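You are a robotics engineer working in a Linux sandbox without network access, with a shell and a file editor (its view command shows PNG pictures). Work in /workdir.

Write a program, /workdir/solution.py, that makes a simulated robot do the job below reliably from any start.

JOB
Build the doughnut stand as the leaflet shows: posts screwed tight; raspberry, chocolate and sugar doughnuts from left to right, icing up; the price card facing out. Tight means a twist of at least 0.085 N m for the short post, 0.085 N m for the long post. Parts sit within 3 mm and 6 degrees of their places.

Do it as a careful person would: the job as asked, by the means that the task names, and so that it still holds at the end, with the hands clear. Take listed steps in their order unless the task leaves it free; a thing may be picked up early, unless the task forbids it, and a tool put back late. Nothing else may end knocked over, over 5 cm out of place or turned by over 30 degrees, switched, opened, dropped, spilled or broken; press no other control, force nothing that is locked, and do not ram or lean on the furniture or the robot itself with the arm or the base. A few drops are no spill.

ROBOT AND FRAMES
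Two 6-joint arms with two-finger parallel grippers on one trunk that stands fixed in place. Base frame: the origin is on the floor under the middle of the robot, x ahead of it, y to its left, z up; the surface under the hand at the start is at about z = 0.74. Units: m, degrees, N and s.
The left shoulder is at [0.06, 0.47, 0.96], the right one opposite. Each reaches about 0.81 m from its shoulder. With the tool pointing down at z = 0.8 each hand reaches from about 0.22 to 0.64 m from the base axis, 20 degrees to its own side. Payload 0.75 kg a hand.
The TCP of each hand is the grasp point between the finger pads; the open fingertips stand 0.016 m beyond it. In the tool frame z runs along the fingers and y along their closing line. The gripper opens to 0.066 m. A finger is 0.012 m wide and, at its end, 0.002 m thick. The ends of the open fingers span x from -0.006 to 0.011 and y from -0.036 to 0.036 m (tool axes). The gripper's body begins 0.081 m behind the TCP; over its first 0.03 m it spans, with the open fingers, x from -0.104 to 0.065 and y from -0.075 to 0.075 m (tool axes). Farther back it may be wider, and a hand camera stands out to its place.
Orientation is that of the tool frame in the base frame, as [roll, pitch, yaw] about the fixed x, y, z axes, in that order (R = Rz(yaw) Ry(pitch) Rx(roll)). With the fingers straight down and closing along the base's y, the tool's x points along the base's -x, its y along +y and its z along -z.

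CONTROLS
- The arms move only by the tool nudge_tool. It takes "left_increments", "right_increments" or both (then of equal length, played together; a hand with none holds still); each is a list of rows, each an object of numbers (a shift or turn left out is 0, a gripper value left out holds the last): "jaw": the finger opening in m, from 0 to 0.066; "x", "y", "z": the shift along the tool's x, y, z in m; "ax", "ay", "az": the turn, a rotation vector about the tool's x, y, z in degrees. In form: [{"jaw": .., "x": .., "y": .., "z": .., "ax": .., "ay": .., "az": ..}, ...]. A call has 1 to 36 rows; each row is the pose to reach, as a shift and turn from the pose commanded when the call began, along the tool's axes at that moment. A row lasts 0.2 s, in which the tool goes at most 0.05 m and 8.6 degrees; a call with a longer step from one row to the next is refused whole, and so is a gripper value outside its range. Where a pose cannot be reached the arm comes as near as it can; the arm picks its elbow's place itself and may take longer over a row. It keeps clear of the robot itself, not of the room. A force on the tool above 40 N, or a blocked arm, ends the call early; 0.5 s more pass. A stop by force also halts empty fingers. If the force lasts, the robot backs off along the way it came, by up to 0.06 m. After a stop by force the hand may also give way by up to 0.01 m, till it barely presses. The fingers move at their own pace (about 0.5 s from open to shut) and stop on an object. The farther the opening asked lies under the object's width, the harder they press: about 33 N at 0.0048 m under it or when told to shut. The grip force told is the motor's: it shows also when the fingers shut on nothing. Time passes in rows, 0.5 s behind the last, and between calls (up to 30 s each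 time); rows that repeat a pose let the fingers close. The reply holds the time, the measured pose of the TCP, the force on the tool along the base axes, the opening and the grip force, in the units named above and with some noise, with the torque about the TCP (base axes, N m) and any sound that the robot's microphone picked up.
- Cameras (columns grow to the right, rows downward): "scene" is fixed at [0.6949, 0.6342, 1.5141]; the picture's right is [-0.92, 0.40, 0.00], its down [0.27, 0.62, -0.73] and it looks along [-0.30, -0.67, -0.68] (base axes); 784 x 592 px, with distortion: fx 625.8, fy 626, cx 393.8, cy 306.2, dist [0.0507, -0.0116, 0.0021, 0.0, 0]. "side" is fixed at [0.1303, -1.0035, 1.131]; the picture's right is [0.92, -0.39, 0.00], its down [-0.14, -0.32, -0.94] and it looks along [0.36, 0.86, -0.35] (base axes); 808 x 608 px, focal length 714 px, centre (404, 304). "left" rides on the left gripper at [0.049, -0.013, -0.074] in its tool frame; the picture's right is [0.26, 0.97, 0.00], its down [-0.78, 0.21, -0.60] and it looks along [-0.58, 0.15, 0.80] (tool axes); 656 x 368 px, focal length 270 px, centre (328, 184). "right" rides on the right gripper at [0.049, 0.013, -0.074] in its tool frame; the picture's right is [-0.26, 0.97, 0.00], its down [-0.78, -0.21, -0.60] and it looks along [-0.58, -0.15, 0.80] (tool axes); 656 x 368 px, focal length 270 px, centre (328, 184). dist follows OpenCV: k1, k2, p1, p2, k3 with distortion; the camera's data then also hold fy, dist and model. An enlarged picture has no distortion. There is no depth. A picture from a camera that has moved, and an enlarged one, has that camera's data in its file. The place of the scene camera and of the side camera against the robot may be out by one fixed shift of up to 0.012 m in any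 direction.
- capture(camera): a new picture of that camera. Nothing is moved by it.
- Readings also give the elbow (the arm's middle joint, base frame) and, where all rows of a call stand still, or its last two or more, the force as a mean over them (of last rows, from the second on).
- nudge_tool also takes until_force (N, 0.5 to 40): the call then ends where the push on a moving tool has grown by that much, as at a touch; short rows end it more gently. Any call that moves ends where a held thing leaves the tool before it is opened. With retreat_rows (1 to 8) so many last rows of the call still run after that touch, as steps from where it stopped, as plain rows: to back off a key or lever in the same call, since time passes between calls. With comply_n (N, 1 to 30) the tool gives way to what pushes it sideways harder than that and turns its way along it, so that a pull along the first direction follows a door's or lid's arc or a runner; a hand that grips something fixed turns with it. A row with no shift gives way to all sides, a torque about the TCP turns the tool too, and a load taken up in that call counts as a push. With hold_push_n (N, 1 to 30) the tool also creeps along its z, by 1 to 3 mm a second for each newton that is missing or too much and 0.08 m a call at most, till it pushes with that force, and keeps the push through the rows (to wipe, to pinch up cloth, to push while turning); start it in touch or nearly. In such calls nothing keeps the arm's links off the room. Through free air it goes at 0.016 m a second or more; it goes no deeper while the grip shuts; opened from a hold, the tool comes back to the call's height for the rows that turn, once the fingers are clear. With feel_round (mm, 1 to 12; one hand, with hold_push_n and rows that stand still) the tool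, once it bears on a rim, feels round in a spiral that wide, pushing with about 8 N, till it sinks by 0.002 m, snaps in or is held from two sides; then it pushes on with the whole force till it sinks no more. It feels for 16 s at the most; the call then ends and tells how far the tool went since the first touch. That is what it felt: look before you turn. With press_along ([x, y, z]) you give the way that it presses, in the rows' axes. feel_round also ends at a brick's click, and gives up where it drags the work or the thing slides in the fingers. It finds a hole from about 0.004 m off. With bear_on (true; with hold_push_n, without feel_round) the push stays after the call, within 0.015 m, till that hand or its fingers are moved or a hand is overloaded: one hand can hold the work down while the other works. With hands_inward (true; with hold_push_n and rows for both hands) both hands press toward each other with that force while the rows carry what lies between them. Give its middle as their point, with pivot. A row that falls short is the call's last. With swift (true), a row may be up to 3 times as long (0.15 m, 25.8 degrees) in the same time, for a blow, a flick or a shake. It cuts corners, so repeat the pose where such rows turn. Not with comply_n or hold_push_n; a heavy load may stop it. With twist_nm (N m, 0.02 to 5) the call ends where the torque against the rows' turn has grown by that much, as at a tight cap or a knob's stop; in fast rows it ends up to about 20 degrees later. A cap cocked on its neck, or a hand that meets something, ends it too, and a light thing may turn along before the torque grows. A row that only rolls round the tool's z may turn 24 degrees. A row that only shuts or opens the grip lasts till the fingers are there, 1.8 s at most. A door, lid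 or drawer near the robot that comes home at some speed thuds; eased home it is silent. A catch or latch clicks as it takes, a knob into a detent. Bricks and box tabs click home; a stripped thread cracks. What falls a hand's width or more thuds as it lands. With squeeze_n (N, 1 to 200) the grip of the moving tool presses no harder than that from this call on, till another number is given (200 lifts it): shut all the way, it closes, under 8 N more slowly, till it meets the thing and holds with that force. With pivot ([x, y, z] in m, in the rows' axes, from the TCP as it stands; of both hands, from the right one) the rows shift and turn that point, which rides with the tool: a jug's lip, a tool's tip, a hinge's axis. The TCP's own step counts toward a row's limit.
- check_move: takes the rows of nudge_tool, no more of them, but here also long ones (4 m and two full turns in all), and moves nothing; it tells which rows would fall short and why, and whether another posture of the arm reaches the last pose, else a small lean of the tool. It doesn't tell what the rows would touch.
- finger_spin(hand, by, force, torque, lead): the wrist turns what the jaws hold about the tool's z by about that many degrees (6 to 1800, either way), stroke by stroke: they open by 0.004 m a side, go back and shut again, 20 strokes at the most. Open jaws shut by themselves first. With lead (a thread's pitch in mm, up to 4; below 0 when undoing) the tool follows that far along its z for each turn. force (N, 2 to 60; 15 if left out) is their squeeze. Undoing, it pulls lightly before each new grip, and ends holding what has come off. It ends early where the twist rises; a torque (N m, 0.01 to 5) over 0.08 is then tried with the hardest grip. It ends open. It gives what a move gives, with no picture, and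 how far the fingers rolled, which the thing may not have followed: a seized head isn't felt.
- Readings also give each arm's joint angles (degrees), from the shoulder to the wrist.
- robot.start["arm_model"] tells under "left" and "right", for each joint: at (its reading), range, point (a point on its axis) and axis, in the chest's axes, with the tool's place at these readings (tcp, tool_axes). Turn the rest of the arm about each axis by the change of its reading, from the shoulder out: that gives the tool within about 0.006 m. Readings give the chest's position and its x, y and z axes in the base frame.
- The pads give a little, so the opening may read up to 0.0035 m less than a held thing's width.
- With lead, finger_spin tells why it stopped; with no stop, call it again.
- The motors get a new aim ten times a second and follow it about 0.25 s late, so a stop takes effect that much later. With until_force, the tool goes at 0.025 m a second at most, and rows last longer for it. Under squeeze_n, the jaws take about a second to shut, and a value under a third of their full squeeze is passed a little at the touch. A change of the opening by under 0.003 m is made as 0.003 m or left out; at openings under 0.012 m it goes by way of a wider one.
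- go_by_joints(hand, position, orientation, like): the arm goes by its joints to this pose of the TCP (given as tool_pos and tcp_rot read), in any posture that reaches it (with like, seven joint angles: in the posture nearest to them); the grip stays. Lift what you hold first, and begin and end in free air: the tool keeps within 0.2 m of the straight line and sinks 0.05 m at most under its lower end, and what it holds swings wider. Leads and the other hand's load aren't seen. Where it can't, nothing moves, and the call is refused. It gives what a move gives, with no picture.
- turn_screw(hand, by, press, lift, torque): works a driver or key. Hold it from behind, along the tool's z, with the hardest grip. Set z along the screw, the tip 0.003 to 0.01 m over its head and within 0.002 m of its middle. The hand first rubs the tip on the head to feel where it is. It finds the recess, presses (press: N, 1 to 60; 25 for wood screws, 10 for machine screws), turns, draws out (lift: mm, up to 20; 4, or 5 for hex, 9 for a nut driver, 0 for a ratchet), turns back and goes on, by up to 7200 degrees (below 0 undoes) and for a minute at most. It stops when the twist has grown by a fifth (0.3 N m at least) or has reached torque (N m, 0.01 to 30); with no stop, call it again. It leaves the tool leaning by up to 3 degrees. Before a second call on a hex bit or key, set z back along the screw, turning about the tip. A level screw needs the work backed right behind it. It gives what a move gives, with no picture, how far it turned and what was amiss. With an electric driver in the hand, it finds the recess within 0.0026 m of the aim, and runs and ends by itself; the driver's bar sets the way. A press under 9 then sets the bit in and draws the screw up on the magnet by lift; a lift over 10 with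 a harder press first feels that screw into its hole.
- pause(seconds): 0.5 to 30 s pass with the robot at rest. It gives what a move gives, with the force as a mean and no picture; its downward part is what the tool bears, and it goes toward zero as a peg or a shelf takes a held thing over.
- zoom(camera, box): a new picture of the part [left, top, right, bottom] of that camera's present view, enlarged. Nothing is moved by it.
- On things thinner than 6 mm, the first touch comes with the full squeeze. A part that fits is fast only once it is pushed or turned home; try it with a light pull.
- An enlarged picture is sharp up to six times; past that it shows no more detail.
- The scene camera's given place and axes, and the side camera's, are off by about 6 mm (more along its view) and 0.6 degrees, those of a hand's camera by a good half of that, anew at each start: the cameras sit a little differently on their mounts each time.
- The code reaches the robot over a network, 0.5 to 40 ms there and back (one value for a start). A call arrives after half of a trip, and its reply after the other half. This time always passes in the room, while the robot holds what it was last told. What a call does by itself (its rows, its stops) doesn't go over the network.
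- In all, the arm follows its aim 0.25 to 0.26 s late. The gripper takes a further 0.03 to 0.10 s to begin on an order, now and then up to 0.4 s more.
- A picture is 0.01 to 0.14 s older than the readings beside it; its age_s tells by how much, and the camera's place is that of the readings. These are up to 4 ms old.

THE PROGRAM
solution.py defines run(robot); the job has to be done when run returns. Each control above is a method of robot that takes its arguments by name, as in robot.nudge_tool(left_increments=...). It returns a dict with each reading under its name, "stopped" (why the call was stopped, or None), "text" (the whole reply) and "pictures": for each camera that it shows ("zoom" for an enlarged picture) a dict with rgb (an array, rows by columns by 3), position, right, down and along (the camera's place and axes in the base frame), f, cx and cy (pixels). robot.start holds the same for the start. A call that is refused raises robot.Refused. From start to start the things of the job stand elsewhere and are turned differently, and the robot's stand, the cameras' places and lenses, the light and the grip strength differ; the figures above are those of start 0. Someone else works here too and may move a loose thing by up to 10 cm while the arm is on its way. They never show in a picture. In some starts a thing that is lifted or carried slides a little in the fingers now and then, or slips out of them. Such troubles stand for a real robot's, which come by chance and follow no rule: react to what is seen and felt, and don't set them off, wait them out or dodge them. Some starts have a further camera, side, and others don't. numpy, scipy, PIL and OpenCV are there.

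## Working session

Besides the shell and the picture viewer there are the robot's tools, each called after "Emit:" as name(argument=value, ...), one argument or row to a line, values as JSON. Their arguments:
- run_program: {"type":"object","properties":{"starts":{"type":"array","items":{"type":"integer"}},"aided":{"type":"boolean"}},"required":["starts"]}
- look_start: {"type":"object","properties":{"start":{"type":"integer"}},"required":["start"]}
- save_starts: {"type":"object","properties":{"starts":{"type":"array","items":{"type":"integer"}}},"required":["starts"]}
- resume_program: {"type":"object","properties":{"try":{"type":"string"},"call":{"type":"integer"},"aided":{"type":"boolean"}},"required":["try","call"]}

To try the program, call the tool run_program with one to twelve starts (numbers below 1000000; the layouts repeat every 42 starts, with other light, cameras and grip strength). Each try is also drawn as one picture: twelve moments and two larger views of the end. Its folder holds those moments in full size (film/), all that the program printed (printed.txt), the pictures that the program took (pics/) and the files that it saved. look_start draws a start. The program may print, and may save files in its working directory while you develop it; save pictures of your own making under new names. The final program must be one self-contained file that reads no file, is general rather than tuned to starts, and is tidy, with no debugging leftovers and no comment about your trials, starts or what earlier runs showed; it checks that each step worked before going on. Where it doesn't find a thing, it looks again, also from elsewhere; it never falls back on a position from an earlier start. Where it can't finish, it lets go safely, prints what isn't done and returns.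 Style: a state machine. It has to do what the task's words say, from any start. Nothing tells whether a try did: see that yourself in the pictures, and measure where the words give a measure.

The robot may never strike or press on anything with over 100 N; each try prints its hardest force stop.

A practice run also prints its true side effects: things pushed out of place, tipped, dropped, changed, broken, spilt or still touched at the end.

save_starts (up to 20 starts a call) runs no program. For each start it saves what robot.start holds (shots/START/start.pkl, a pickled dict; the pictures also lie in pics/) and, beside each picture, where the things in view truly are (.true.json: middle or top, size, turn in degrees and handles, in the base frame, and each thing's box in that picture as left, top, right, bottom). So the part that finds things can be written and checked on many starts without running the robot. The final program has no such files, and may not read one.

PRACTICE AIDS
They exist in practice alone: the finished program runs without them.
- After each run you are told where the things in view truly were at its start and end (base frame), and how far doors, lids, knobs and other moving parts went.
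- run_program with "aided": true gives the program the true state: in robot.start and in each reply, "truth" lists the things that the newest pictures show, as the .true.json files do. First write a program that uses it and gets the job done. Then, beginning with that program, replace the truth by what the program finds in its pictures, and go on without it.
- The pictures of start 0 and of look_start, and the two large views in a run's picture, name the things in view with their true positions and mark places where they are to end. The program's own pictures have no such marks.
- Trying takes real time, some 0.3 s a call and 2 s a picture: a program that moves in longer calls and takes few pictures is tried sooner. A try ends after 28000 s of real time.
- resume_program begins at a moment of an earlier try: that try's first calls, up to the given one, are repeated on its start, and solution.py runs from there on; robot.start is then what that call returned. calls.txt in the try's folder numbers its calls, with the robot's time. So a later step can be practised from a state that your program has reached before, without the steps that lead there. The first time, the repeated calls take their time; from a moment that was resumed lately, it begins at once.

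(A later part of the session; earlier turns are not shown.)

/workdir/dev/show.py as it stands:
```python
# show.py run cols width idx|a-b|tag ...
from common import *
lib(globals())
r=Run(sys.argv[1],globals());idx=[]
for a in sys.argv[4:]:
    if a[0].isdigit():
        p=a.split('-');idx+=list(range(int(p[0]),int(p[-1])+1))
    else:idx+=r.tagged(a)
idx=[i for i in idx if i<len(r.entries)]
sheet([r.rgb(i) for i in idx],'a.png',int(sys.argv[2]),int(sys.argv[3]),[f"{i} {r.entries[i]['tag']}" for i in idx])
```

```bash
cd /workdir/dev; python3 show.py 041_start50 3 520 102-112; cat ../runs/041_start50/trace.txt | head -120 | cut -c1-200
```

```text
0s c0 v-1 survey
28s c21 v8 calibrate
62s c37 v16 calibrated 1.17 8
93s c56 v25 calibrate
132s c73 v33 calibrated 0.98 16
132s c73 v33 bench {'disc': 3, 'card': 1, 'raspberry': 3, 'chocolate': 4, 'sugar': 3, 'overturned doughnut': 0, 'short post': 0, 'long post': 0} base [476.4 -44.6] 1
155s c80 v36 posts ['long post', 'short post', 'short post'] [[], [], []]
155s c80 v36 == call 80 PLACE_BASE
155s c80 v36 ferry
164s c82 v37 pick left disc [524. 116. 740.] tilt 20 az -40
168s c84 v38    fit disc  [ 2.6  1.  -0.1 -0.  -0.   0. ] s1.00
170s c86 v39    fit disc  [-0.6 -0.1 -0.1  0.  -0.   0. ] s0.94
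178s c91 v40    held disc [-1.6  0.   1. ] [-0.1 -0.1  0. ] s1.00
178s c91 v40    picked True 0.0572 20.6
178s c91 v40 set_down [ 284. -104.  740.]
186s c95 v40    press -1.7 of 0.0 [ 1.1 -0.9]
189s c97 v40 == call 97 PLACE_BASE
189s c97 v40 ferry
209s c100 v41 pick right disc [364. 128. 740.] tilt 30 az 60
214s c102 v42    fit disc  [-0.4  2.2 -0.1  0.   0.  -0. ] s1.00
216s c104 v43    fit disc  [-0.3 -0.2 -0.1 -0.  -0.   0. ] s0.92
224s c110 v44    held disc [-0.5  0.4  0.4] [ 0.1 -0.1 -0. ] s1.00
224s c110 v44    picked True 0.057 21.6
224s c110 v44 set_down [ 620. -468.  740.]
235s c114 v44    press 0.2 of 0.0 [-1. -0.]
238s c116 v44 == call 116 PLACE_BASE
238s c116 v44 ferry
249s c118 v45 pick right disc [272.  28. 740.] tilt 0 az 70
254s c120 v46    fit disc  [-5.6  0.3 -0.2 -0.   0.  -0. ] s0.93
256s c122 v47    fit disc  [0. 0. 0. 0. 0. 0.] s0.00
256s c122 v47 PRINT Setback in PLACE_BASE: a disc is not where it was
256s c122 v47    at measure < pick < ferry < place_base < work
262s c125 v47 survey
326s c163 v65 find_base
329s c165 v66    veins 124 [-0.2  0.3 -0.6 -0.1]
329s c165 v66 bench {'disc': 3, 'card': 1, 'raspberry': 3, 'chocolate': 4, 'sugar': 3, 'overturned doughnut': 0, 'short post': 0, 'long post': 0} base [477.  -45.1] 1
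348s c172 v69 posts ['long post', 'short post', 'short post'] [[], [], []]
361s c178 v72 study True disc [298.3  72.4 744.5] lean 0 to 0 {'name': 'slate disc', 'centre': [0.296, 0.071, 0.744], 'size': [0.058, 0.058, 0.009], 'yaw': -37.0, 'tilt': 0, 'foot_top_z': [0.74, 0.749
361s c178 v72 == call 178 PLACE_BASE
361s c178 v72 ferry
377s c181 v73 pick right disc [298.3  72.4 740. ] tilt 20 az 70
382s c183 v74    fit disc  [-0.7 -1.3 -0.1  0.  -0.   0. ] s0.90
384s c185 v75    fit disc  [-0.4 -1.1 -0.1 -0.  -0.   0. ] s0.86
392s c191 v76    held disc [-1.4  0.3  1. ] [ 0.2  0.2 -0. ] s1.00
392s c191 v76    picked True 0.0555 21.0
392s c191 v76 set_down [ 508. -472.  740.]
403s c195 v76    press -1.8 of 0.0 [ 1.4 -0.5]
406s c197 v76 == call 197 PLACE_BASE
406s c197 v76 drag right [-37.5  65.    0. ] tilt 20
410s c199 v77    veins 64 [-0.8  0.2 -0.2  0. ]
434s c218 v77    hauled [468.8  -9.6 792.3] [1.1, -16.3, 11.0] 0.0053
438s c221 v77 find_base
441s c223 v78    veins 105 [ 0.1  0.3 -0.3 -0. ]
441s c223 v78    base [470.1 -31.3] 2
441s c223 v78 == call 223 PLACE_BASE
441s c223 v78 drag right [-35.   60.6   0. ] tilt 20
444s c225 v79    veins 65 [-0.3 -0.3  0.1 -0. ]
465s c241 v79    hauled [462.8   1.4 792.3] [1.0, -17.3, 7.8] 0.0053
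470s c244 v79 find_base
472s c246 v80    veins 105 [ 0.9  0.3 -0.6  0. ]
472s c246 v80    base [465.8 -20. ] 4
472s c246 v80 == call 246 PLACE_BASE
472s c246 v80 drag right [-32.5  56.3   0. ] tilt 20
476s c248 v81    veins 67 [-0.9 -0.   0.1 -0.1]
498s c265 v81    hauled [454.8  18.4 794.1] [-2.9, -20.8, 8.9] 0.0053
503s c268 v81 find_base
506s c270 v82    veins 105 [ 1.5  0.3 -0.8  0.1]
506s c270 v82    base [458.3  -2.9] 6
506s c270 v82 == call 270 PLACE_BASE
506s c270 v82 drag right [-27.5  47.6   0. ] tilt 20
509s c272 v83    veins 68 [-0.8 -0.1 -0.1 -0. ]
534s c292 v83    hauled [447.1  33.9 793.5] [-0.8, -18.0, 10.2] 0.0053
538s c295 v83 find_base
541s c297 v84    veins 106 [ 1.2  0.3 -1.3  0. ]
541s c297 v84    base [450.7  12.8] 8
541s c297 v84 == call 297 PLACE_BASE
541s c297 v84 drag left [-45.   77.9   0. ] tilt 0
554s c300 v85    veins 51 [-0.1  1.  -0.8  0. ]
576s c317 v85    hauled [407.8 113.5 791. ] [9.9, -15.2, -3.2] 0.0053
580s c320 v85 find_base
584s c322 v86    veins 77 [-0.4 -0.7 -0.7 -0.1]
584s c322 v86    base [410.9  89.8] 13
584s c322 v86 == call 322 DISCS
584s c322 v86 pick right disc [ 620. -468.  740.] tilt 10 az -0
594s c325 v87    fit disc  [ 0.7 -0.4 -0.1  0.   0.  -0. ] s1.00
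595s c327 v88    fit disc  [-0.7  0.  -0.2  0.   0.   0. ] s1.00
604s c334 v89    held disc [-0.6  0.1  0.6] [-0. -0.  0.] s1.00
604s c334 v89    picked True 0.0572 21.2
604s c334 v89 fit_disc 0
610s c336 v90    held disc [0.  0.  0.6] [ 0.  -0.2 -0. ] s1.00
610s c336 v90    veins 26 [-0.9 -1.1 -0.5  0.1]
620s c344 v90    press 8.2 of 6.5 [-0.1 -0.5]
624s c348 v90    press 17.2 of 17.0 [0.6 0.4]
627s c350 v90 == call 350 DISCS
627s c350 v90 pick left disc [ 284. -108.  740.] tilt 10 az -70
641s c353 v91    fit disc  [ 1.6  2.9  0.1 -0.  -0.  -0. ] s1.00
643s c355 v92    fit disc  [ 0.2 -0.9  0.2 -0.  -0.  -0. ] s1.00
651s c361 v93    held disc [ 1.1  0.4 -0.8] [ 0.1 -0.4 -0. ] s1.00
651s c361 v93    picked True 0.0572 21.0
651s c361 v93 fit_disc 1
655s c363 v94    held disc [ 0.1 -0.  -0. ] [0.  0.1 0. ] s1.00
655s c363 v94    veins 29 [-0.7 -0.6 -1.   0. ]
670s c378 v94    press 5.6 of 6.5 [0. 0.]
674s c382 v94    press 17.0 of 17.0 [-0.3  0.4]
678s c384 v94 == call 384 DISCS
678s c384 v94 ferry
689s c387 v95 pick right disc [ 509.4 -472.5  740. ] tilt 0 az -0
695s c389 v96    fit disc  [ 1.5  0.2 -0.2  0.   0.   0. ] s1.00
697s c391 v97    fit disc  [-0.4  0.  -0.2  0.   0.   0. ] s1.00
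704s c396 v98    held disc [-0.5  0.1  0.8] [ 0. -0. -0.] s0.98
704s c396 v98    picked True 0.0553 20.9
704s c396 v98 set_down [284. -88. 740.]
713s c400 v98    press -1.1 of 0.0 [0.3 1.5]
716s c402 v98 == call 402 DISCS
716s c402 v98 pick left disc [284.3 -86.5 740. ] tilt 10 az -70
728s c405 v99    fit disc  [ 0.1 -0.5  0.1 -0.  -0.  -0. ] s1.00
730s c407 v100    fit disc  [ 0.  -0.2  0.2 -0.  -0.   0. ] s1.00
737s c412 v101    held disc [-1.1  0.3 -0.4] [ 0.1 -0.5 -0. ] s0.96
737s c412 v101    picked True 0.0568 21.1
737s c412 v101 fit_disc 2
```

View /workdir/out/a.png

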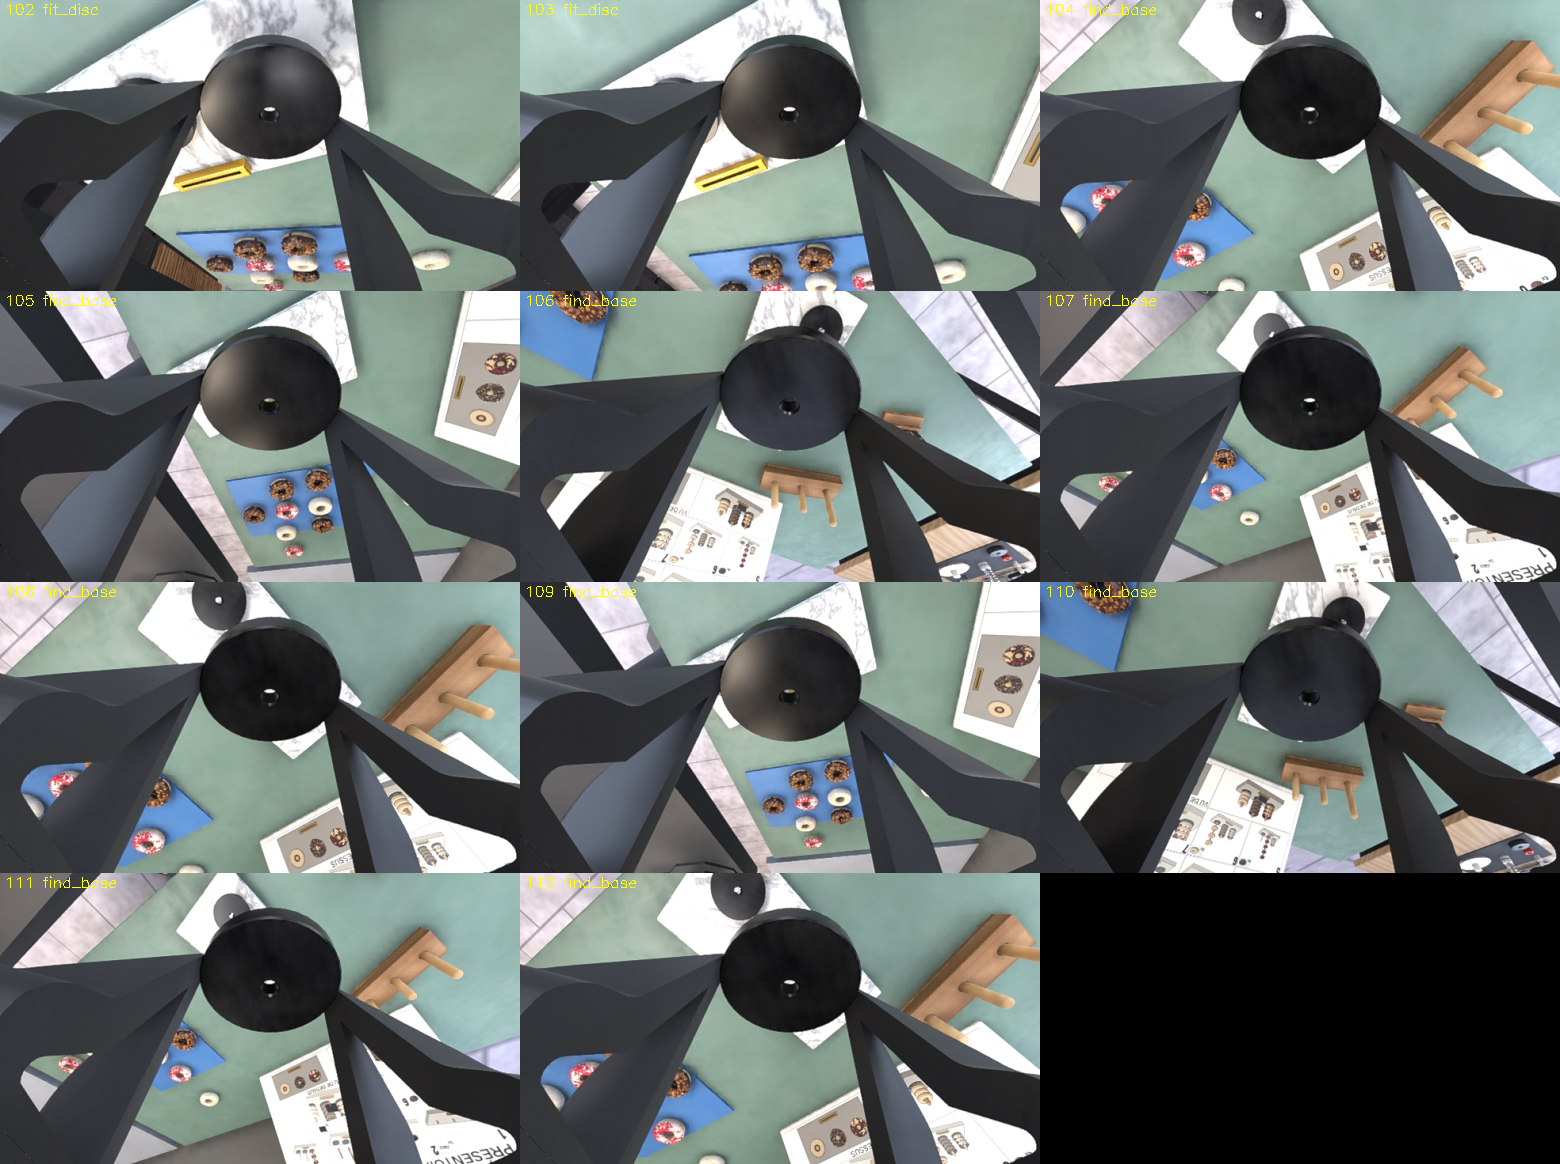

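```bash
cd /workdir; sed -n 120,175p runs/041_start50/trace.txt | cut -c1-160; echo; head -40 runs/041_start42/trace.txt | cut -c1-160; cat src/45_atlas.py | sed -n 1,75p; grep -n "def viewpoint" -A28 src/*.py; grep -n "def plan_glance" -A25 src/*.py;  grep -n "def unseen_marble" -A18 src/*.py; grep -n "def tool_seeing" -A12 src/*.py
```

```text
737s c412 v101 fit_disc 2
742s c414 v102    held disc [ 0.2 -0.1 -0. ] [ 0.  0. -0.] s1.00
742s c414 v102    veins 4 [ 0.2  0.6 -0.1 -0.2]
744s c416 v103    veins 0 [0. 0. 0. 0.]
744s c416 v103 find_base
748s c418 v104    veins 0 [0. 0. 0. 0.]
753s c420 v105    veins 14 [ 0.1 -0.5 -0.9 -0.1]
760s c422 v106    veins 10 [ 0.4 -0.1  0.  -0.3]
764s c424 v107 PRINT Setback in DISCS: the base is not in sight
764s c424 v107    at find_base < see_base < hover_over < fit_disc < discs < work
771s c426 v107 find_base
774s c428 v108    veins 0 [0. 0. 0. 0.]
778s c430 v109    veins 14 [ 0.3 -0.5 -2.6 -0.2]
790s c434 v111 PRINT Setback in RECOVER: the base is not in sight
790s c434 v111    at find_base < recover < work
796s c436 v111 find_base
799s c438 v112    veins 0 [0. 0. 0. 0.]
804s c440 v113    veins 11 [ 0.1 -0.5 -2.4 -0.2]
815s c444 v115 PRINT Setback in RECOVER: the base is not in sight
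815s c444 v115    at find_base < recover < work
822s c446 v115 find_base
824s c448 v116    veins 12 [-0.3 -0.5 -2.3  0.1]
829s c450 v117    veins 8 [-0.  -0.4 -1.2 -0.2]
836s c452 v118    veins 9 [ 0.5 -0.1 -1.6 -0.3]
840s c454 v119 PRINT Setback in RECOVER: the base is not in sight
840s c454 v119    at find_base < recover < work
848s c456 v119 find_base
850s c458 v120    veins 0 [0. 0. 0. 0.]
855s c460 v121    veins 14 [ 0.2 -0.4 -1.8 -0.2]
861s c462 v122    veins 9 [ 0.4  0.2 -2.3 -0.1]
866s c464 v123 PRINT Setback in RECOVER: the base is not in sight
866s c464 v123    at find_base < recover < work
872s c466 v123 find_base
875s c468 v124    veins 10 [-0.1 -0.7 -1.4 -0.1]
880s c470 v125    veins 14 [ 0.1 -0.5 -1.6 -0.1]
887s c472 v126    veins 8 [ 0.4  0.2 -1.5 -0.1]
892s c474 v127 PRINT Setback in RECOVER: the base is not in sight
892s c474 v127    at find_base < recover < work
898s c476 v127 find_base
901s c478 v128    veins 0 [0. 0. 0. 0.]
906s c480 v129    veins 14 [ 0.2 -0.5 -2.  -0.1]
912s c482 v130    veins 10 [ 0.6 -0.6 -0.2 -0.6]
917s c484 v131 PRINT Setback in RECOVER: the base is not in sight
917s c484 v131    at find_base < recover < work
923s c486 v131 find_base
926s c488 v132    veins 0 [0. 0. 0. 0.]
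931s c490 v133    veins 14 [ 0.1 -0.5 -0.9 -0.1]
938s c492 v134    veins 10 [ 0.5 -0.1 -0.  -0.2]
943s c494 v135 PRINT Setback in RECOVER: the base is not in sight
943s c494 v135    at find_base < recover < work
950s c496 v135 find_base
953s c498 v136    veins 0 [0. 0. 0. 0.]
958s c500 v137    veins 13 [ 0.1 -0.5 -2.  -0.2]
965s c502 v138    veins 9 [ 0.4  0.3 -2.  -0.1]
970s c504 v139 PRINT Setback in RECOVER: the base is not in sight
970s c504 v139    at find_base < recover < work

0s c0 v-1 survey
28s c21 v8 calibrate
65s c38 v16 calibrated 1.16 8
100s c58 v25 calibrate
149s c76 v33 PRINT Setback in SURVEY: the base does not show where it was expected
149s c76 v33    at calibrate_on < calibrate < survey < survey < work
163s c79 v33 survey
234s c118 v51 calibrate
283s c136 v59 PRINT Setback in SURVEY: the base does not show where it was expected
283s c136 v59    at calibrate_on < calibrate < survey < survey < work
297s c139 v59 survey
365s c178 v77 calibrate
414s c196 v85 PRINT Setback in SURVEY: the base does not show where it was expected
414s c196 v85    at calibrate_on < calibrate < survey < survey < work
426s c199 v85 survey
494s c238 v103 calibrate
542s c255 v111 PRINT Setback in SURVEY: the base does not show where it was expected
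542s c255 v111    at calibrate_on < calibrate < survey < survey < work
555s c258 v111 survey
622s c297 v129 calibrate
670s c314 v137 PRINT Setback in SURVEY: the base does not show where it was expected
670s c314 v137    at calibrate_on < calibrate < survey < survey < work
682s c317 v137 survey
749s c356 v155 calibrate
796s c373 v163 PRINT Setback in SURVEY: the base does not show where it was expected
796s c373 v163    at calibrate_on < calibrate < survey < survey < work
808s c376 v163 survey
874s c415 v181 calibrate
922s c433 v189 PRINT Setback in SURVEY: the base does not show where it was expected
922s c433 v189    at calibrate_on < calibrate < survey < survey < work
934s c436 v189 survey
999s c475 v207 calibrate
1047s c493 v215 PRINT Setback in SURVEY: the base does not show where it was expected
1047s c493 v215    at calibrate_on < calibrate < survey < survey < work
1058s c496 v215 survey
1124s c535 v233 calibrate
1172s c552 v241 PRINT Setback in SURVEY: the base does not show where it was expected
1172s c552 v241    at calibrate_on < calibrate < survey < survey < work
1186s c555 v241 survey
1253s c594 v259 calibrate
# ---------------------------------------------------------------- the table seen from above
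CELL = 0.004
MAP_X, MAP_Y = np.arange(0.12, 0.96, CELL), np.arange(-0.80, 0.80, CELL)
MAP = np.stack(np.meshgrid(MAP_X, MAP_Y, indexing="ij"), -1)


class Atlas:
    """Views laid over one another on a map of the table, but for what they show of the hidden shapes."""

    def __init__(self, views, hidden=()):
        self.views, self.merits = views, [view.merit() * view.beside(hidden) for view in views]

    def merge(self, images, height):
        """The sum of an image for each view, as they fall on the map at this height."""
        total = np.zeros(MAP.shape[:2], np.float32)
        cells = np.array([[0, CELL, MAP_X[0]], [CELL, 0, MAP_Y[0]], [0, 0, height], [0, 0, 1]])
        for view, merit, image in zip(self.views, self.merits, images):
            lens = np.array([[view.focal, 0, view.centre[0]], [0, view.focal, view.centre[1]], [0, 0, 1]])
            total += cv2.warpPerspective(image * merit, lens @ inverse(view.pose)[:3] @ cells, total.shape[::-1],
                                         flags=cv2.INTER_LINEAR | cv2.WARP_INVERSE_MAP)
        return total

    def coverage(self, height):
        return self.merge([1.0] * len(self.views), height)

    def layer(self, rating, height):
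        """The mean of one of the views' ratings, for things at this height."""
        return self.merge((getattr(view, rating) for view in self.views), height) / (self.coverage(height) + 1e-3)

    def nearest(self, place, count):
        """The views that see this place best."""
        merits = [view.sample(merit, view.project(np.reshape(place, (1, 1, 3)))).sum()
                  for view, merit in zip(self.views, self.merits)]
        return [self.views[k] for k in np.argsort(merits)[::-1][:count]]

    def sees_past(self, point):
        """Whether views show the bare table, tray or marble behind this point."""
        pixels = [view.project(point[None])[None] for view in self.views]
        return sum(view.sample(view.plain * view.open, pixel)[0, 0] for view, pixel in zip(self.views, pixels)) > 0.8

    def post_at(self, foot):
        """The kind of post that stands with its foot here, if any does."""
        if not self.sees_past(foot + 0.068 * UP):
            return "short post" if self.sees_past(foot + 0.096 * UP) else "long post"
        return None


def kernel_grid(half):
    axis = np.arange(-round(half / CELL), round(half / CELL) + 1) * CELL
    return np.stack(np.meshgrid(axis, axis, indexing="ij"), -1)


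def box_kernel(size, yaw, half=0.17, offset=(0.0, 0.0)):
    local = kernel_grid(half) @ rot_z(yaw)[:2, :2] - offset
    return np.all(np.abs(local) <= np.asarray(size)[:2] / 2, axis=-1).astype(np.float32)


def border_kernel(size, yaw, half=0.17):
    return box_kernel(size[:2] + 0.05, yaw, half) - box_kernel(size[:2] + 0.016, yaw, half)


def ring_kernel(inner, outer):
    radius = np.linalg.norm(kernel_grid(outer + CELL), axis=-1)
    return (ramp(radius, inner - CELL / 2, inner + CELL / 2) * ramp(radius, outer + CELL / 2, outer - CELL / 2)).astype(np.float32)


def correlate(layer, kernel):
    return cv2.filter2D(layer.astype(np.float32), -1, kernel / kernel.sum(), borderType=cv2.BORDER_CONSTANT)


def peak_of(score):
    index = np.unravel_index(score.argmax(), score.shape)
    return MAP[index], score[index]


src/35_room.py:87:def viewpoint(arm, target, distance, obstacles, turn=0.0, least_tilt=-10):
src/35_room.py-88-    """Joints from which the hand's camera looks at the target as steeply as it can; None if it cannot."""
src/35_room.py-89-    for tilt in range(least_tilt, 51, 10):
src/35_room.py-90-        tool = tool_seeing(arm, target, distance, tool_rotation(arm.bearing(target), tilt) @ rot_z(turn))
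src/35_room.py-91-        q = arm.joints_for(tool)
src/35_room.py-92-        if q is not None and q[4] > 12 and clearance(apply(tool, moving_points(arm)), obstacles) > 0.02:
src/35_room.py-93-            return q
src/35_room.py-94-    return None
src/35_room.py-95-
src/35_room.py-96-
src/65_plan.py:49:def plan_glance(arm, bench):
src/65_plan.py-50-    """A tool pose close to the present one from which more of the marble shows."""
src/65_plan.py-51-    obstacles = bench.obstacles()
src/65_plan.py-52-    tools = [shifted(arm.tool, (x, y, 0.03)) @ pose(rotation=rot_y(tilt))
src/65_plan.py-53-             for x in (-0.03, 0.0, 0.03) for y in (-0.03, 0.0, 0.03) for tilt in (0, 10)]
src/65_plan.py-54-    return cheapest((awkwardness(arm, [tool], arm.opening, obstacles) + 30 * unseen_marble(arm, tool, bench.stand), tool)
src/65_plan.py-55-                    for tool in tools if clearance(apply(tool, moving_points(arm)), obstacles) > 0.01)[1]
src/65_plan.py-56-
src/65_plan.py-57-
src/65_plan.py-58-def plan_put(arm, bench, thing, held, target, hover, on_stand=True, caution=1.0):
src/65_plan.py-59-    """The cost and the tool pose of the best way to lower a held part on to the target from hover above it.
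src/65_plan.py-60-
src/65_plan.py-61-    A doughnut may be let go a little above its place, where the hand would meet the post's top.
src/65_plan.py-62-    """
src/65_plan.py-63-    obstacles = bench.obstacles(but=[thing], under=target[:3, 3])
src/65_plan.py-64-
src/65_plan.py-65-    def option(spin):
src/65_plan.py-66-        tool = target @ pose(rotation=rot_z(spin)) @ inverse(held)
src/65_plan.py-67-        above = shifted(tool, hover * UP)
src/65_plan.py-68-        unseen = unseen_marble(arm, above, bench.stand) if on_stand else 0.0
src/65_plan.py-69-        for drop in (0.0, 0.006, 0.012, 0.018) if on_stand and thing.is_ring else (0.0,):
src/65_plan.py-70-            low = shifted(tool, drop * UP)
src/65_plan.py-71-            tools = [low, shifted(low, 0.02 * UP), shifted(low, 0.05 * UP), above, low @ pose((0.0, 0.0, -0.04))]
src/65_plan.py-72-            cost = awkwardness(arm, tools, thing.release_jaw, obstacles, caution)
src/65_plan.py-73-            yield cost + drop / 0.006 + 3 * unseen, low
src/65_plan.py-74-            if cost < 2.0:
src/65_plan.py:43:def unseen_marble(arm, tool, stand):
src/65_plan.py-44-    """The share of the marble that the hand's camera misses from this tool pose."""
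src/65_plan.py-45-    local = apply(inverse(tool @ arm.mount()), stand.place(SLAB_SPOTS))
src/65_plan.py-46-    return np.mean(np.any(np.abs(local[:, :2]) * HAND_FOCAL > local[:, 2:] * HAND_PICTURE / 2, axis=1))
src/65_plan.py-47-
src/65_plan.py-48-
src/65_plan.py-49-def plan_glance(arm, bench):
src/65_plan.py-50-    """A tool pose close to the present one from which more of the marble shows."""
src/65_plan.py-51-    obstacles = bench.obstacles()
src/65_plan.py-52-    tools = [shifted(arm.tool, (x, y, 0.03)) @ pose(rotation=rot_y(tilt))
src/65_plan.py-53-             for x in (-0.03, 0.0, 0.03) for y in (-0.03, 0.0, 0.03) for tilt in (0, 10)]
src/65_plan.py-54-    return cheapest((awkwardness(arm, [tool], arm.opening, obstacles) + 30 * unseen_marble(arm, tool, bench.stand), tool)
src/65_plan.py-55-                    for tool in tools if clearance(apply(tool, moving_points(arm)), obstacles) > 0.01)[1]
src/65_plan.py-56-
src/65_plan.py-57-
src/65_plan.py-58-def plan_put(arm, bench, thing, held, target, hover, on_stand=True, caution=1.0):
src/65_plan.py-59-    """The cost and the tool pose of the best way to lower a held part on to the target from hover above it.
src/65_plan.py-60-
src/65_plan.py-61-    A doughnut may be let go a little above its place, where the hand would meet the post's top.
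src/35_room.py:81:def tool_seeing(arm, target, distance, rotation, row=110):
src/35_room.py-82-    """The tool pose with this rotation from which the target shows in the given row, midway across."""
src/35_room.py-83-    ray = np.array([0.0, (row - 184) / 270, 1.0])
src/35_room.py-84-    return pose(target - rotation @ apply(arm.mount(), distance * ray / np.linalg.norm(ray)), rotation)
src/35_room.py-85-
src/35_room.py-86-
src/35_room.py-87-def viewpoint(arm, target, distance, obstacles, turn=0.0, least_tilt=-10):
src/35_room.py-88-    """Joints from which the hand's camera looks at the target as steeply as it can; None if it cannot."""
src/35_room.py-89-    for tilt in range(least_tilt, 51, 10):
src/35_room.py-90-        tool = tool_seeing(arm, target, distance, tool_rotation(arm.bearing(target), tilt) @ rot_z(turn))
src/35_room.py-91-        q = arm.joints_for(tool)
src/35_room.py-92-        if q is not None and q[4] > 12 and clearance(apply(tool, moving_points(arm)), obstacles) > 0.02:
src/35_room.py-93-            return q
```

```bash
cd /workdir; cat src/58_things.py; cat dev/hook.py | head -80; cat dev/ed.py
```

```text
# ---------------------------------------------------------------- the loose parts
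def post_shape(length):
    """The wooden part of a post, above its brass ferrule."""
    dome = [(POST_RADIUS * np.cos(a), length + POST_RADIUS * (np.sin(a) - 1)) for a in np.radians([0, 20, 40, 60, 80])]
    return lathe([(POST_RADIUS, FERRULE)] + dome, 32)


def rate_disc(view):
    return 1 - np.maximum(view.ground, ramp(view.light, 0.8, 1.1)), 1 - view.dark


def rate_ring(view):
    return 1 - view.ground, np.maximum(view.plain, view.dark)


def rate_post(view):
    return view.warm * (1 - view.brass) * ramp(view.light, 0.25, 0.4), np.ones_like(view.warm)


def rate_card(view):
    body = ramp(view.light, 0.95, 0.75) * (1 - view.ground) * ramp(view.warmth, 0.25, 0.15)
    width = int(view.focal / 40) | 1
    return cv2.morphologyEx(body, cv2.MORPH_CLOSE, np.ones((width, width), np.uint8)), 1 - body


def rate_rack(view):
    return view.warm, view.ground


DISC_SHAPE = lathe([(DISC_RADIUS, 0.0), (DISC_RADIUS, DISC_HEIGHT - 0.0008), (DISC_RADIUS - 0.0008, DISC_HEIGHT)])
# A doughnut's coating makes its outline sit a little high.
RING_SHAPE = lathe([(0.019 + 0.0095 * np.cos(a), 0.0015 + RING_HEIGHT / 2 * (1 + np.sin(a)))
                    for a in np.radians(np.arange(-90, 91, 15))])
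CARD_SHAPE = block(np.r_[-CARD[:2] / 2, 0.0], np.r_[CARD[:2] / 2, CARD[2]])
RACK_SHAPE = block(np.r_[-RACK[:2] / 2, 0.002], np.r_[RACK[:2] / 2, RACK[2]])
# For each kind of part: its shape, its rating, its radius and height, its width in the grip, the squeeze it takes.
KINDS = {"disc": (DISC_SHAPE, rate_disc, DISC_RADIUS, DISC_HEIGHT, (0.053, 0.061), 200),
         "card": (CARD_SHAPE, rate_card, CARD[1] / 2, CARD[2], (0.001, 0.005), 200)}
KINDS.update({name: (RING_SHAPE, rate_ring, RING_RADIUS, RING_HEIGHT, (0.044, 0.060), 3.0) for name in (*FLAVOURS, OVERTURNED)})
KINDS.update({name: (post_shape(length), rate_post, POST_RADIUS, length, (0.011, 0.016), 200)
              for name, length in POST_LENGTHS.items()})
PAD = 0.008 * UP    # where the pads hold a post or the card, in the tool frame


class Thing:
    """A part, with its origin in the middle of its foot."""

    def __init__(self, kind, frame):
        self.kind, self.pose = kind, frame
        self.moves = self.setbacks = 0
        self.shape, self.rate, self.radius, self.height, self.grip_range, self.squeeze = KINDS[kind]

    @property
    def place(self):
        return self.pose[:3, 3]

    @property
    def middle(self):
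        return apply(self.pose, self.height / 2 * UP)

    @property
    def is_upright(self):
        return self.pose[2, 2] > np.cos(np.radians(15.0))

    @property
    def is_ring(self):
        return self.shape is RING_SHAPE

    @property
    def is_round(self):
        return self.kind == "disc" or self.is_ring

    @property
    def open_jaw(self):
        return WIDE_OPEN if self.is_round else 0.036

    @property
    def release_jaw(self):
        return WIDE_OPEN if self.is_round else 2 * self.radius + 0.012

    def obstacle(self):
        if self.kind == "card":
            return prism(self.place, self.place[2] + self.height, (CARD[0] / 2, 0.0), self.radius, heading(self.pose[:3, 0]))
        axis = self.pose[:3, 2]
        slant = np.hypot(axis[0], axis[1])
        top = self.middle[2] + self.height / 2 * abs(axis[2]) + self.radius * slant
        return prism(self.middle, top, (self.height / 2 * slant, 0.0), self.radius, heading(axis))

    def grip_rotations(self, tilt):
        """The tool rotations with this tilt against the part's axis in which the pads lie square on it."""
        if self.kind == "card":
            return [tool_rotation(heading(self.pose[:3, 0]) + turn, tilt) for turn in (0, 180)]
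        slant = np.eye(3) if self.is_upright else self.pose[:3, :3]
        return [slant @ tool_rotation(azimuth, tilt) for azimuth in range(0, 360, 10)]

    def grip_pose(self, rotation):
        """The tool pose with this rotation at which the pads lie on the part."""
        if self.is_round:
            depth, gap = (0.004, 0.002) if self.kind == "disc" else (0.007, 0.003)
            tilt = np.radians(lean(rotation[:, 2] @ self.pose[:3, :3]))
            pad, height = FINGERTIP - depth * UP, gap + depth * np.cos(tilt) + 0.0055 * np.sin(tilt)
        elif self.is_upright:
            pad, height = PAD, self.height - (0.008 if self.kind == "card" else 0.012)
        else:
            pad, height = FINGERTIP - 0.0035 * UP, self.height - 0.016
        return pose(apply(self.pose, height * UP) - rotation @ pad, rotation)

    def in_grip(self, tool):
        """The part's pose in the tool frame once the pads have centred it and set it square."""
        held = inverse(tool) @ self.pose
        axis, across = held[:3, 2] * (1, 0, 1) / np.hypot(held[0, 2], held[2, 2]), np.array([0.0, np.sign(held[1, 1]), 0.0])
        height = (PAD - held[:3, 3]) @ axis
        return pose(apply(held, height * UP) * (1, 0, 1) - height * axis, np.column_stack([np.cross(across, axis), across, axis]))

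    def hull_points(self):
        """A few points all over the part, in its own frame."""
        if self.kind == "card":
            return block(CARD_SHAPE.min(0), CARD_SHAPE.max(0), 0.02)
        return lathe([(self.radius, z) for z in np.linspace(0, self.height, int(self.height / 0.02) + 2)], 10)

    def is_clear(self, points):
        """Which points have an outline to go by: a disc's wall mirrors the ground, and holders hide a part's foot."""
        return points[:, 2] > (-1.0 if self.is_ring else {"disc": 0.007, "card": 0.014}.get(self.kind, 0.03))

    def fit(self, views, guess, spread, rough=True):
        """The part's pose and its support. A doughnut's topping makes its outline too ragged for a narrow search."""
        reaches = (0.012, 0.005, 0.003) if self.is_ring else (0.012, 0.005, 0.002, 0.0015)
        return fit_shape(views, self.shape, guess, spread, self.rate, reaches[0 if rough else 1:], keep=self.is_clear)

    def fit_fallen(self, views):
        """The pose and the support of a part that may lie on something or lean on it."""
        if not self.is_round:
            return self.fit(views, self.pose, (0.006, 0.006, 0.006, 8.0, 8.0, 0.01))
        guesses = [from_twist(np.r_[self.middle + rise * UP, slant, 0.0]) @ pose(-self.height / 2 * UP)
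                   for rise in (0.0, 0.012) for slant in ((0, 0), (28, 0), (-28, 0), (0, 28), (0, -28))]
        return max((self.fit(views, guess, (0.01, 0.01, 0.01, 15.0, 15.0, 0.01)) for guess in guesses), key=lambda fit: fit[1])

    def fit_held(self, view, held):
        """The part's pose in the tool frame and its support; between the pads it can only slide and swing."""
        shape, swings, keep = apply(held, self.shape) - PAD, (0,), None
        if self.is_ring:
            middle = shape.mean(0)
            shape = middle + (shape - middle) * (1.025, (view.opening + 0.0025) / (2 * RING_RADIUS), 1.0)
            spread = (0.0015, 0.0002, 0.0002, 0.03, 0.1, 0.01)
        elif self.kind == "disc":
            spread, keep = (0.003, 0.001, 0.0005, 0.3, 0.6, 0.01), lambda points: self.is_clear(apply(inverse(held), points + PAD))
        else:
            spread, swings = (0.002, 0.0005, 0.001, 1.0, 4.0, 1.0), (0, 6, -6, 12, -12, 18, -18, 26, -26, 34, -34)
        best, best_support = held, 0.0
        for swing in swings:
            found, support = fit_shape([view], shape, pose(PAD, rot_y(swing)), spread, self.rate, (0.006, 0.002, 0.001),
                                       frame=lambda _: view.arm.mount(), keep=keep)
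            if support > best_support + 0.03:
                best, best_support = found @ pose(-PAD) @ held, support
            if best_support > 0.9:
                break
        return best, best_support


def top_colours(views, frame):
    """The mean lightness, crimson and warmth of the top of a doughnut with this pose."""
    points, samples = apply(frame, lathe([(radius, 0.019) for radius in (0.014, 0.018, 0.022)], 36)), []
    for view in views:
        pixels = view.project(points)[None]
        samples.append([view.sample(rating * view.open, pixels).sum() for rating in (view.light, view.crimson, view.warmth, 1.0)])
    *sums, count = np.sum(samples, axis=0)
    return np.array(sums) / max(count, 1.0)


def top_ring(view, foot, counts):
    """Seen from straight above a stack with this foot: how surely it shows, how many doughnuts it has, and the top one."""
    fits = [fit_shape([view], RING_SHAPE, shifted(foot, RING_HEIGHT * (count - 1) * UP), (0.004, 0.004, 0.02, 0.01, 0.01, 0.01),
                      rate_ring, (0.007, 0.003)) for count in counts]
    found, support = max(fits, key=lambda fit: fit[1])
    light, crimson, warmth = top_colours([view], found)
    if light < 0.7 and warmth < 0.3:
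        return support, 0, None
    return support, max(1, round((found[2, 3] - foot[2, 3]) / RING_HEIGHT) + 1), Thing(flavour_of(light, crimson, warmth), found)


def card_slide(view, held):
    """How far the held card has slid along its length, by the near end of its top edge; its faces only mirror."""
    end, steps = np.sign(held[0, 0]), np.arange(-0.009, 0.009, 0.0001)
    lines = [[(end * (CARD[0] / 2 + step), y, CARD[2]) for step in steps] for y in (-0.0006, 0.0, 0.0006)]
    light = view.sample(view.light, view.project(apply(held, lines), view.arm.mount())).mean(0)
    rise = ndimage.gaussian_filter1d(np.log(light + 0.15), 4, order=1)
    peaks = (rise >= ndimage.maximum_filter1d(rise, 15)) & (rise > 0.4 * rise.max())
    return end * steps[np.argmax(peaks)]




# ================= dev hook
import pickle, time, traceback, sys
np.set_printoptions(precision=1, suppress=True, linewidth=250)
LOG, TAG, TRACE, NOW = [], [""], [], dict(t=0.0, n=0, truth=None)


class Logged:
    def __init__(self, robot):
        self._r, self.start, self.Refused = robot, robot.start, robot.Refused

    def __getattr__(self, name):
        def call(**kw):
            reply = getattr(self._r, name)(**kw)
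            NOW["n"] += 1
            NOW["t"] = reply.get("t", NOW["t"])
            slim = {k: v for k, v in reply.items() if k not in ("pictures", "truth", "text")}
            if reply.get("truth"): NOW["truth"] = reply["truth"]
            if reply.get("sound"): say("SOUND", reply["sound"])
            if reply.get("stopped") and "torque grew" not in reply["stopped"]: say("STOP", reply["stopped"][:110])
            LOG.append(dict(kind="call", n=NOW["n"], name=name, kw=kw, reply=slim, truth=reply.get("truth")))
            return reply
        return call


def nviews(): return sum(e["kind"] == "view" for e in LOG)
def say(*a): TRACE.append(f"{NOW['t']:.0f}s c{NOW['n']} v{nviews() - 1} " + " ".join(str(x) for x in a))
def mm(T): return to_twist(T) * [1e3, 1e3, 1e3, 1, 1, 1]
def note(**kw): LOG.append(dict(kind="note", view=nviews() - 1, **kw))
_view_init = View.__init__


def _logged_view(self, picture, arm=None):
    tint = arm.table_tint if arm else None
    _view_init(self, picture, arm)
    self.index = nviews()
    LOG.append(dict(kind="view", index=self.index, meta={k: v for k, v in picture.items() if k != "rgb"}, tag=TAG[0], tint=tint,
                    png=cv2.imencode(".png", self.rgb[..., ::-1])[1].tobytes(),
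                    hand=arm and arm.hand, q=arm and arm.q.copy(), opening=arm and arm.opening, errors=arm and arm.errors.copy()))


View.__init__ = _logged_view


def wrap_call(owner, name, before=None, after=None, tag=False):
    if owner is not None and not hasattr(owner, name): return
    f = globals()[name] if owner is None else getattr(owner, name)
    def g(*a, **k):
        old = TAG[0]
        if tag: TAG[0] = name
        try:
            if before: before(*a, **k)
            r = f(*a, **k)
            if after: after(r, *a, **k)
            return r
        finally: TAG[0] = old
    if owner is None: globals()[name] = g
    else: setattr(owner, name, g)


def _fit(r, t, views, guess, spread, reaches=True, **k):
    if TAG[0] != "study": say("   fit", t.kind, "held" if k.get("frame") else "", mm(inverse(guess) @ r[0]), "s%.2f" % r[1])
    note(what="fit", thing=t.kind, views=[v.index for v in views], guess=guess, found=r[0], support=r[1], held=bool(k.get("frame")), tag=TAG[0], spread=spread, reaches=reaches)
def _veins(r, view, guess, *a, **k):
    if TAG[0] != "calibrate": say("   veins", r[1], mm(inverse(guess) @ r[0])[[0, 1, 2, 5]]); note(what="veins", guess=guess, found=r[0], n=r[1])
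def _bench(r, b, atlas):
    say("bench", {k: len(b.loose(k)) for k in KINDS}, "base", b.stand.pose[:2, 3] * 1e3, round(heading(b.stand.pose[:3, 0])))
    note(what="bench", views=[v.index for v in atlas.views], **state_of(b))
def state_of(b):
    d = {k: v for k, v in vars(b).items() if k not in ("stand", "things")}
    return pickle.loads(pickle.dumps(dict(d, pose=b.stand.pose, veins=b.stand.veins, things=[(t.kind, t.pose) for t in b.things])))
wrap_call(Thing, "fit", after=_fit)
def _held(r, t, view, held):
    say("   held", t.kind, (r[0][:3, 3] - held[:3, 3]) * 1e3, mm(r[0] @ inverse(held))[3:], "s%.2f" % r[1])
    note(what="fit", thing=t.kind, views=[view.index], guess=held, found=r[0], support=r[1], held=True, tag=TAG[0])
wrap_call(Thing, "fit_held", after=_held)
wrap_call(None, "fit_veins", after=_veins)
wrap_call(Bench, "read", after=_bench)
wrap_call(Stand, "calibrate_on", after=lambda r, s, *a, **k: say("calibrated %.2f" % r, len(s.sightings)))
def sub(f,a,b):
    f='/workdir/src/'+[x for x in __import__('os').listdir('/workdir/src') if x.startswith(str(f))][0]
    s=open(f).read(); assert s.count(a)==1,(f,a[:60],s.count(a)); open(f,'w').write(s.replace(a,b))
def cut(f,a,b,new):
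    f='/workdir/src/'+[x for x in __import__('os').listdir('/workdir/src') if x.startswith(str(f))][0]
    s=open(f).read();i=s.index(a);j=s.index(b,i);open(f,'w').write(s[:i]+new+s[j:])
```

Emit:
save_starts(
  starts=[42,43,44,45,46,47,48,49,50,51,52,53,54,55,56,57,58,59,60,61],
)

```text
shots/42: start.pkl, pics/000_scene.true.json, pics/000_right.true.json, pics/000_left.true.json, pics/000_side.true.json
shots/43: start.pkl, pics/000_scene.true.json, pics/000_right.true.json, pics/000_left.true.json, pics/000_side.true.json
shots/44: start.pkl, pics/000_scene.true.json, pics/000_right.true.json, pics/000_left.true.json, pics/000_side.true.json
shots/45: start.pkl, pics/000_scene.true.json, pics/000_right.true.json, pics/000_left.true.json, pics/000_side.true.json
shots/46: start.pkl, pics/000_scene.true.json, pics/000_right.true.json, pics/000_left.true.json, pics/000_side.true.json
shots/47: start.pkl, pics/000_scene.true.json, pics/000_right.true.json, pics/000_left.true.json, pics/000_side.true.json
shots/48: start.pkl, pics/000_scene.true.json, pics/000_right.true.json, pics/000_left.true.json, pics/000_side.true.json
shots/49: start.pkl, pics/000_scene.true.json, pics/000_right.true.json, pics/000_left.true.json, pics/000_side.true.json
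shots/50: start.pkl, pics/000_scene.true.json, pics/000_right.true.json, pics/000_left.true.json, pics/000_side.true.json
shots/51: start.pkl, pics/000_scene.true.json, pics/000_right.true.json, pics/000_left.true.json, pics/000_side.true.json
shots/52: start.pkl, pics/000_scene.true.json, pics/000_right.true.json, pics/000_left.true.json, pics/000_side.true.json
shots/53: start.pkl, pics/000_scene.true.json, pics/000_right.true.json, pics/000_left.true.json, pics/000_side.true.json
shots/54: start.pkl, pics/000_scene.true.json, pics/000_right.true.json, pics/000_left.true.json, pics/000_side.true.json
shots/55: start.pkl, pics/000_scene.true.json, pics/000_right.true.json, pics/000_left.true.json, pics/000_side.true.json
shots/56: start.pkl, pics/000_scene.true.json, pics/000_right.true.json, pics/000_left.true.json, pics/000_side.true.json
shots/57: start.pkl, pics/000_scene.true.json, pics/000_right.true.json, pics/000_left.true.json, pics/000_side.true.json
shots/58: start.pkl, pics/000_scene.true.json, pics/000_right.true.json, pics/000_left.true.json, pics/000_side.true.json
shots/59: start.pkl, pics/000_scene.true.json, pics/000_right.true.json, pics/000_left.true.json, pics/000_side.true.json
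shots/60: start.pkl, pics/000_scene.true.json, pics/000_right.true.json, pics/000_left.true.json, pics/000_side.true.json
shots/61: start.pkl, pics/000_scene.true.json, pics/000_right.true.json, pics/000_left.true.json, pics/000_side.true.json
```

Emit:
save_starts(
  starts=[62,63,64,65,66,67,68,69,70,71,72,73,84,85,86,87,88,89,90,91],
)

```text
shots/62: start.pkl, pics/000_scene.true.json, pics/000_right.true.json, pics/000_left.true.json, pics/000_side.true.json
shots/63: start.pkl, pics/000_scene.true.json, pics/000_right.true.json, pics/000_left.true.json, pics/000_side.true.json
shots/64: start.pkl, pics/000_scene.true.json, pics/000_right.true.json, pics/000_left.true.json, pics/000_side.true.json
shots/65: start.pkl, pics/000_scene.true.json, pics/000_right.true.json, pics/000_left.true.json, pics/000_side.true.json
shots/66: start.pkl, pics/000_scene.true.json, pics/000_right.true.json, pics/000_left.true.json, pics/000_side.true.json
shots/67: start.pkl, pics/000_scene.true.json, pics/000_right.true.json, pics/000_left.true.json, pics/000_side.true.json
shots/68: start.pkl, pics/000_scene.true.json, pics/000_right.true.json, pics/000_left.true.json, pics/000_side.true.json
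shots/69: start.pkl, pics/000_scene.true.json, pics/000_right.true.json, pics/000_left.true.json, pics/000_side.true.json
shots/70: start.pkl, pics/000_scene.true.json, pics/000_right.true.json, pics/000_left.true.json, pics/000_side.true.json
shots/71: start.pkl, pics/000_scene.true.json, pics/000_right.true.json, pics/000_left.true.json, pics/000_side.true.json
shots/72: start.pkl, pics/000_scene.true.json, pics/000_right.true.json, pics/000_left.true.json, pics/000_side.true.json
shots/73: start.pkl, pics/000_scene.true.json, pics/000_right.true.json, pics/000_left.true.json, pics/000_side.true.json
shots/84: start.pkl, pics/000_scene.true.json, pics/000_right.true.json, pics/000_left.true.json, pics/000_side.true.json
shots/85: start.pkl, pics/000_scene.true.json, pics/000_right.true.json, pics/000_left.true.json, pics/000_side.true.json
shots/86: start.pkl, pics/000_scene.true.json, pics/000_right.true.json, pics/000_left.true.json, pics/000_side.true.json
shots/87: start.pkl, pics/000_scene.true.json, pics/000_right.true.json, pics/000_left.true.json, pics/000_side.true.json
shots/88: start.pkl, pics/000_scene.true.json, pics/000_right.true.json, pics/000_left.true.json, pics/000_side.true.json
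shots/89: start.pkl, pics/000_scene.true.json, pics/000_right.true.json, pics/000_left.true.json, pics/000_side.true.json
shots/90: start.pkl, pics/000_scene.true.json, pics/000_right.true.json, pics/000_left.true.json, pics/000_side.true.json
shots/91: start.pkl, pics/000_scene.true.json, pics/000_right.true.json, pics/000_left.true.json, pics/000_side.true.json
```

Emit:
save_starts(
  starts=[92,93,94,95,96,97,98,99,100,101,102,103,104,105,106,107,108,109,110,111],
)

```text
shots/92: start.pkl, pics/000_scene.true.json, pics/000_right.true.json, pics/000_left.true.json, pics/000_side.true.json
shots/93: start.pkl, pics/000_scene.true.json, pics/000_right.true.json, pics/000_left.true.json, pics/000_side.true.json
shots/94: start.pkl, pics/000_scene.true.json, pics/000_right.true.json, pics/000_left.true.json, pics/000_side.true.json
shots/95: start.pkl, pics/000_scene.true.json, pics/000_right.true.json, pics/000_left.true.json, pics/000_side.true.json
shots/96: start.pkl, pics/000_scene.true.json, pics/000_right.true.json, pics/000_left.true.json, pics/000_side.true.json
shots/97: start.pkl, pics/000_scene.true.json, pics/000_right.true.json, pics/000_left.true.json, pics/000_side.true.json
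shots/98: start.pkl, pics/000_scene.true.json, pics/000_right.true.json, pics/000_left.true.json, pics/000_side.true.json
shots/99: start.pkl, pics/000_scene.true.json, pics/000_right.true.json, pics/000_left.true.json, pics/000_side.true.json
shots/100: start.pkl, pics/000_scene.true.json, pics/000_right.true.json, pics/000_left.true.json, pics/000_side.true.json
shots/101: start.pkl, pics/000_scene.true.json, pics/000_right.true.json, pics/000_left.true.json, pics/000_side.true.json
shots/102: start.pkl, pics/000_scene.true.json, pics/000_right.true.json, pics/000_left.true.json, pics/000_side.true.json
shots/103: start.pkl, pics/000_scene.true.json, pics/000_right.true.json, pics/000_left.true.json, pics/000_side.true.json
shots/104: start.pkl, pics/000_scene.true.json, pics/000_right.true.json, pics/000_left.true.json, pics/000_side.true.json
shots/105: start.pkl, pics/000_scene.true.json, pics/000_right.true.json, pics/000_left.true.json, pics/000_side.true.json
shots/106: start.pkl, pics/000_scene.true.json, pics/000_right.true.json, pics/000_left.true.json, pics/000_side.true.json
shots/107: start.pkl, pics/000_scene.true.json, pics/000_right.true.json, pics/000_left.true.json, pics/000_side.true.json
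shots/108: start.pkl, pics/000_scene.true.json, pics/000_right.true.json, pics/000_left.true.json, pics/000_side.true.json
shots/109: start.pkl, pics/000_scene.true.json, pics/000_right.true.json, pics/000_left.true.json, pics/000_side.true.json
shots/110: start.pkl, pics/000_scene.true.json, pics/000_right.true.json, pics/000_left.true.json, pics/000_side.true.json
shots/111: start.pkl, pics/000_scene.true.json, pics/000_right.true.json, pics/000_left.true.json, pics/000_side.true.json
```

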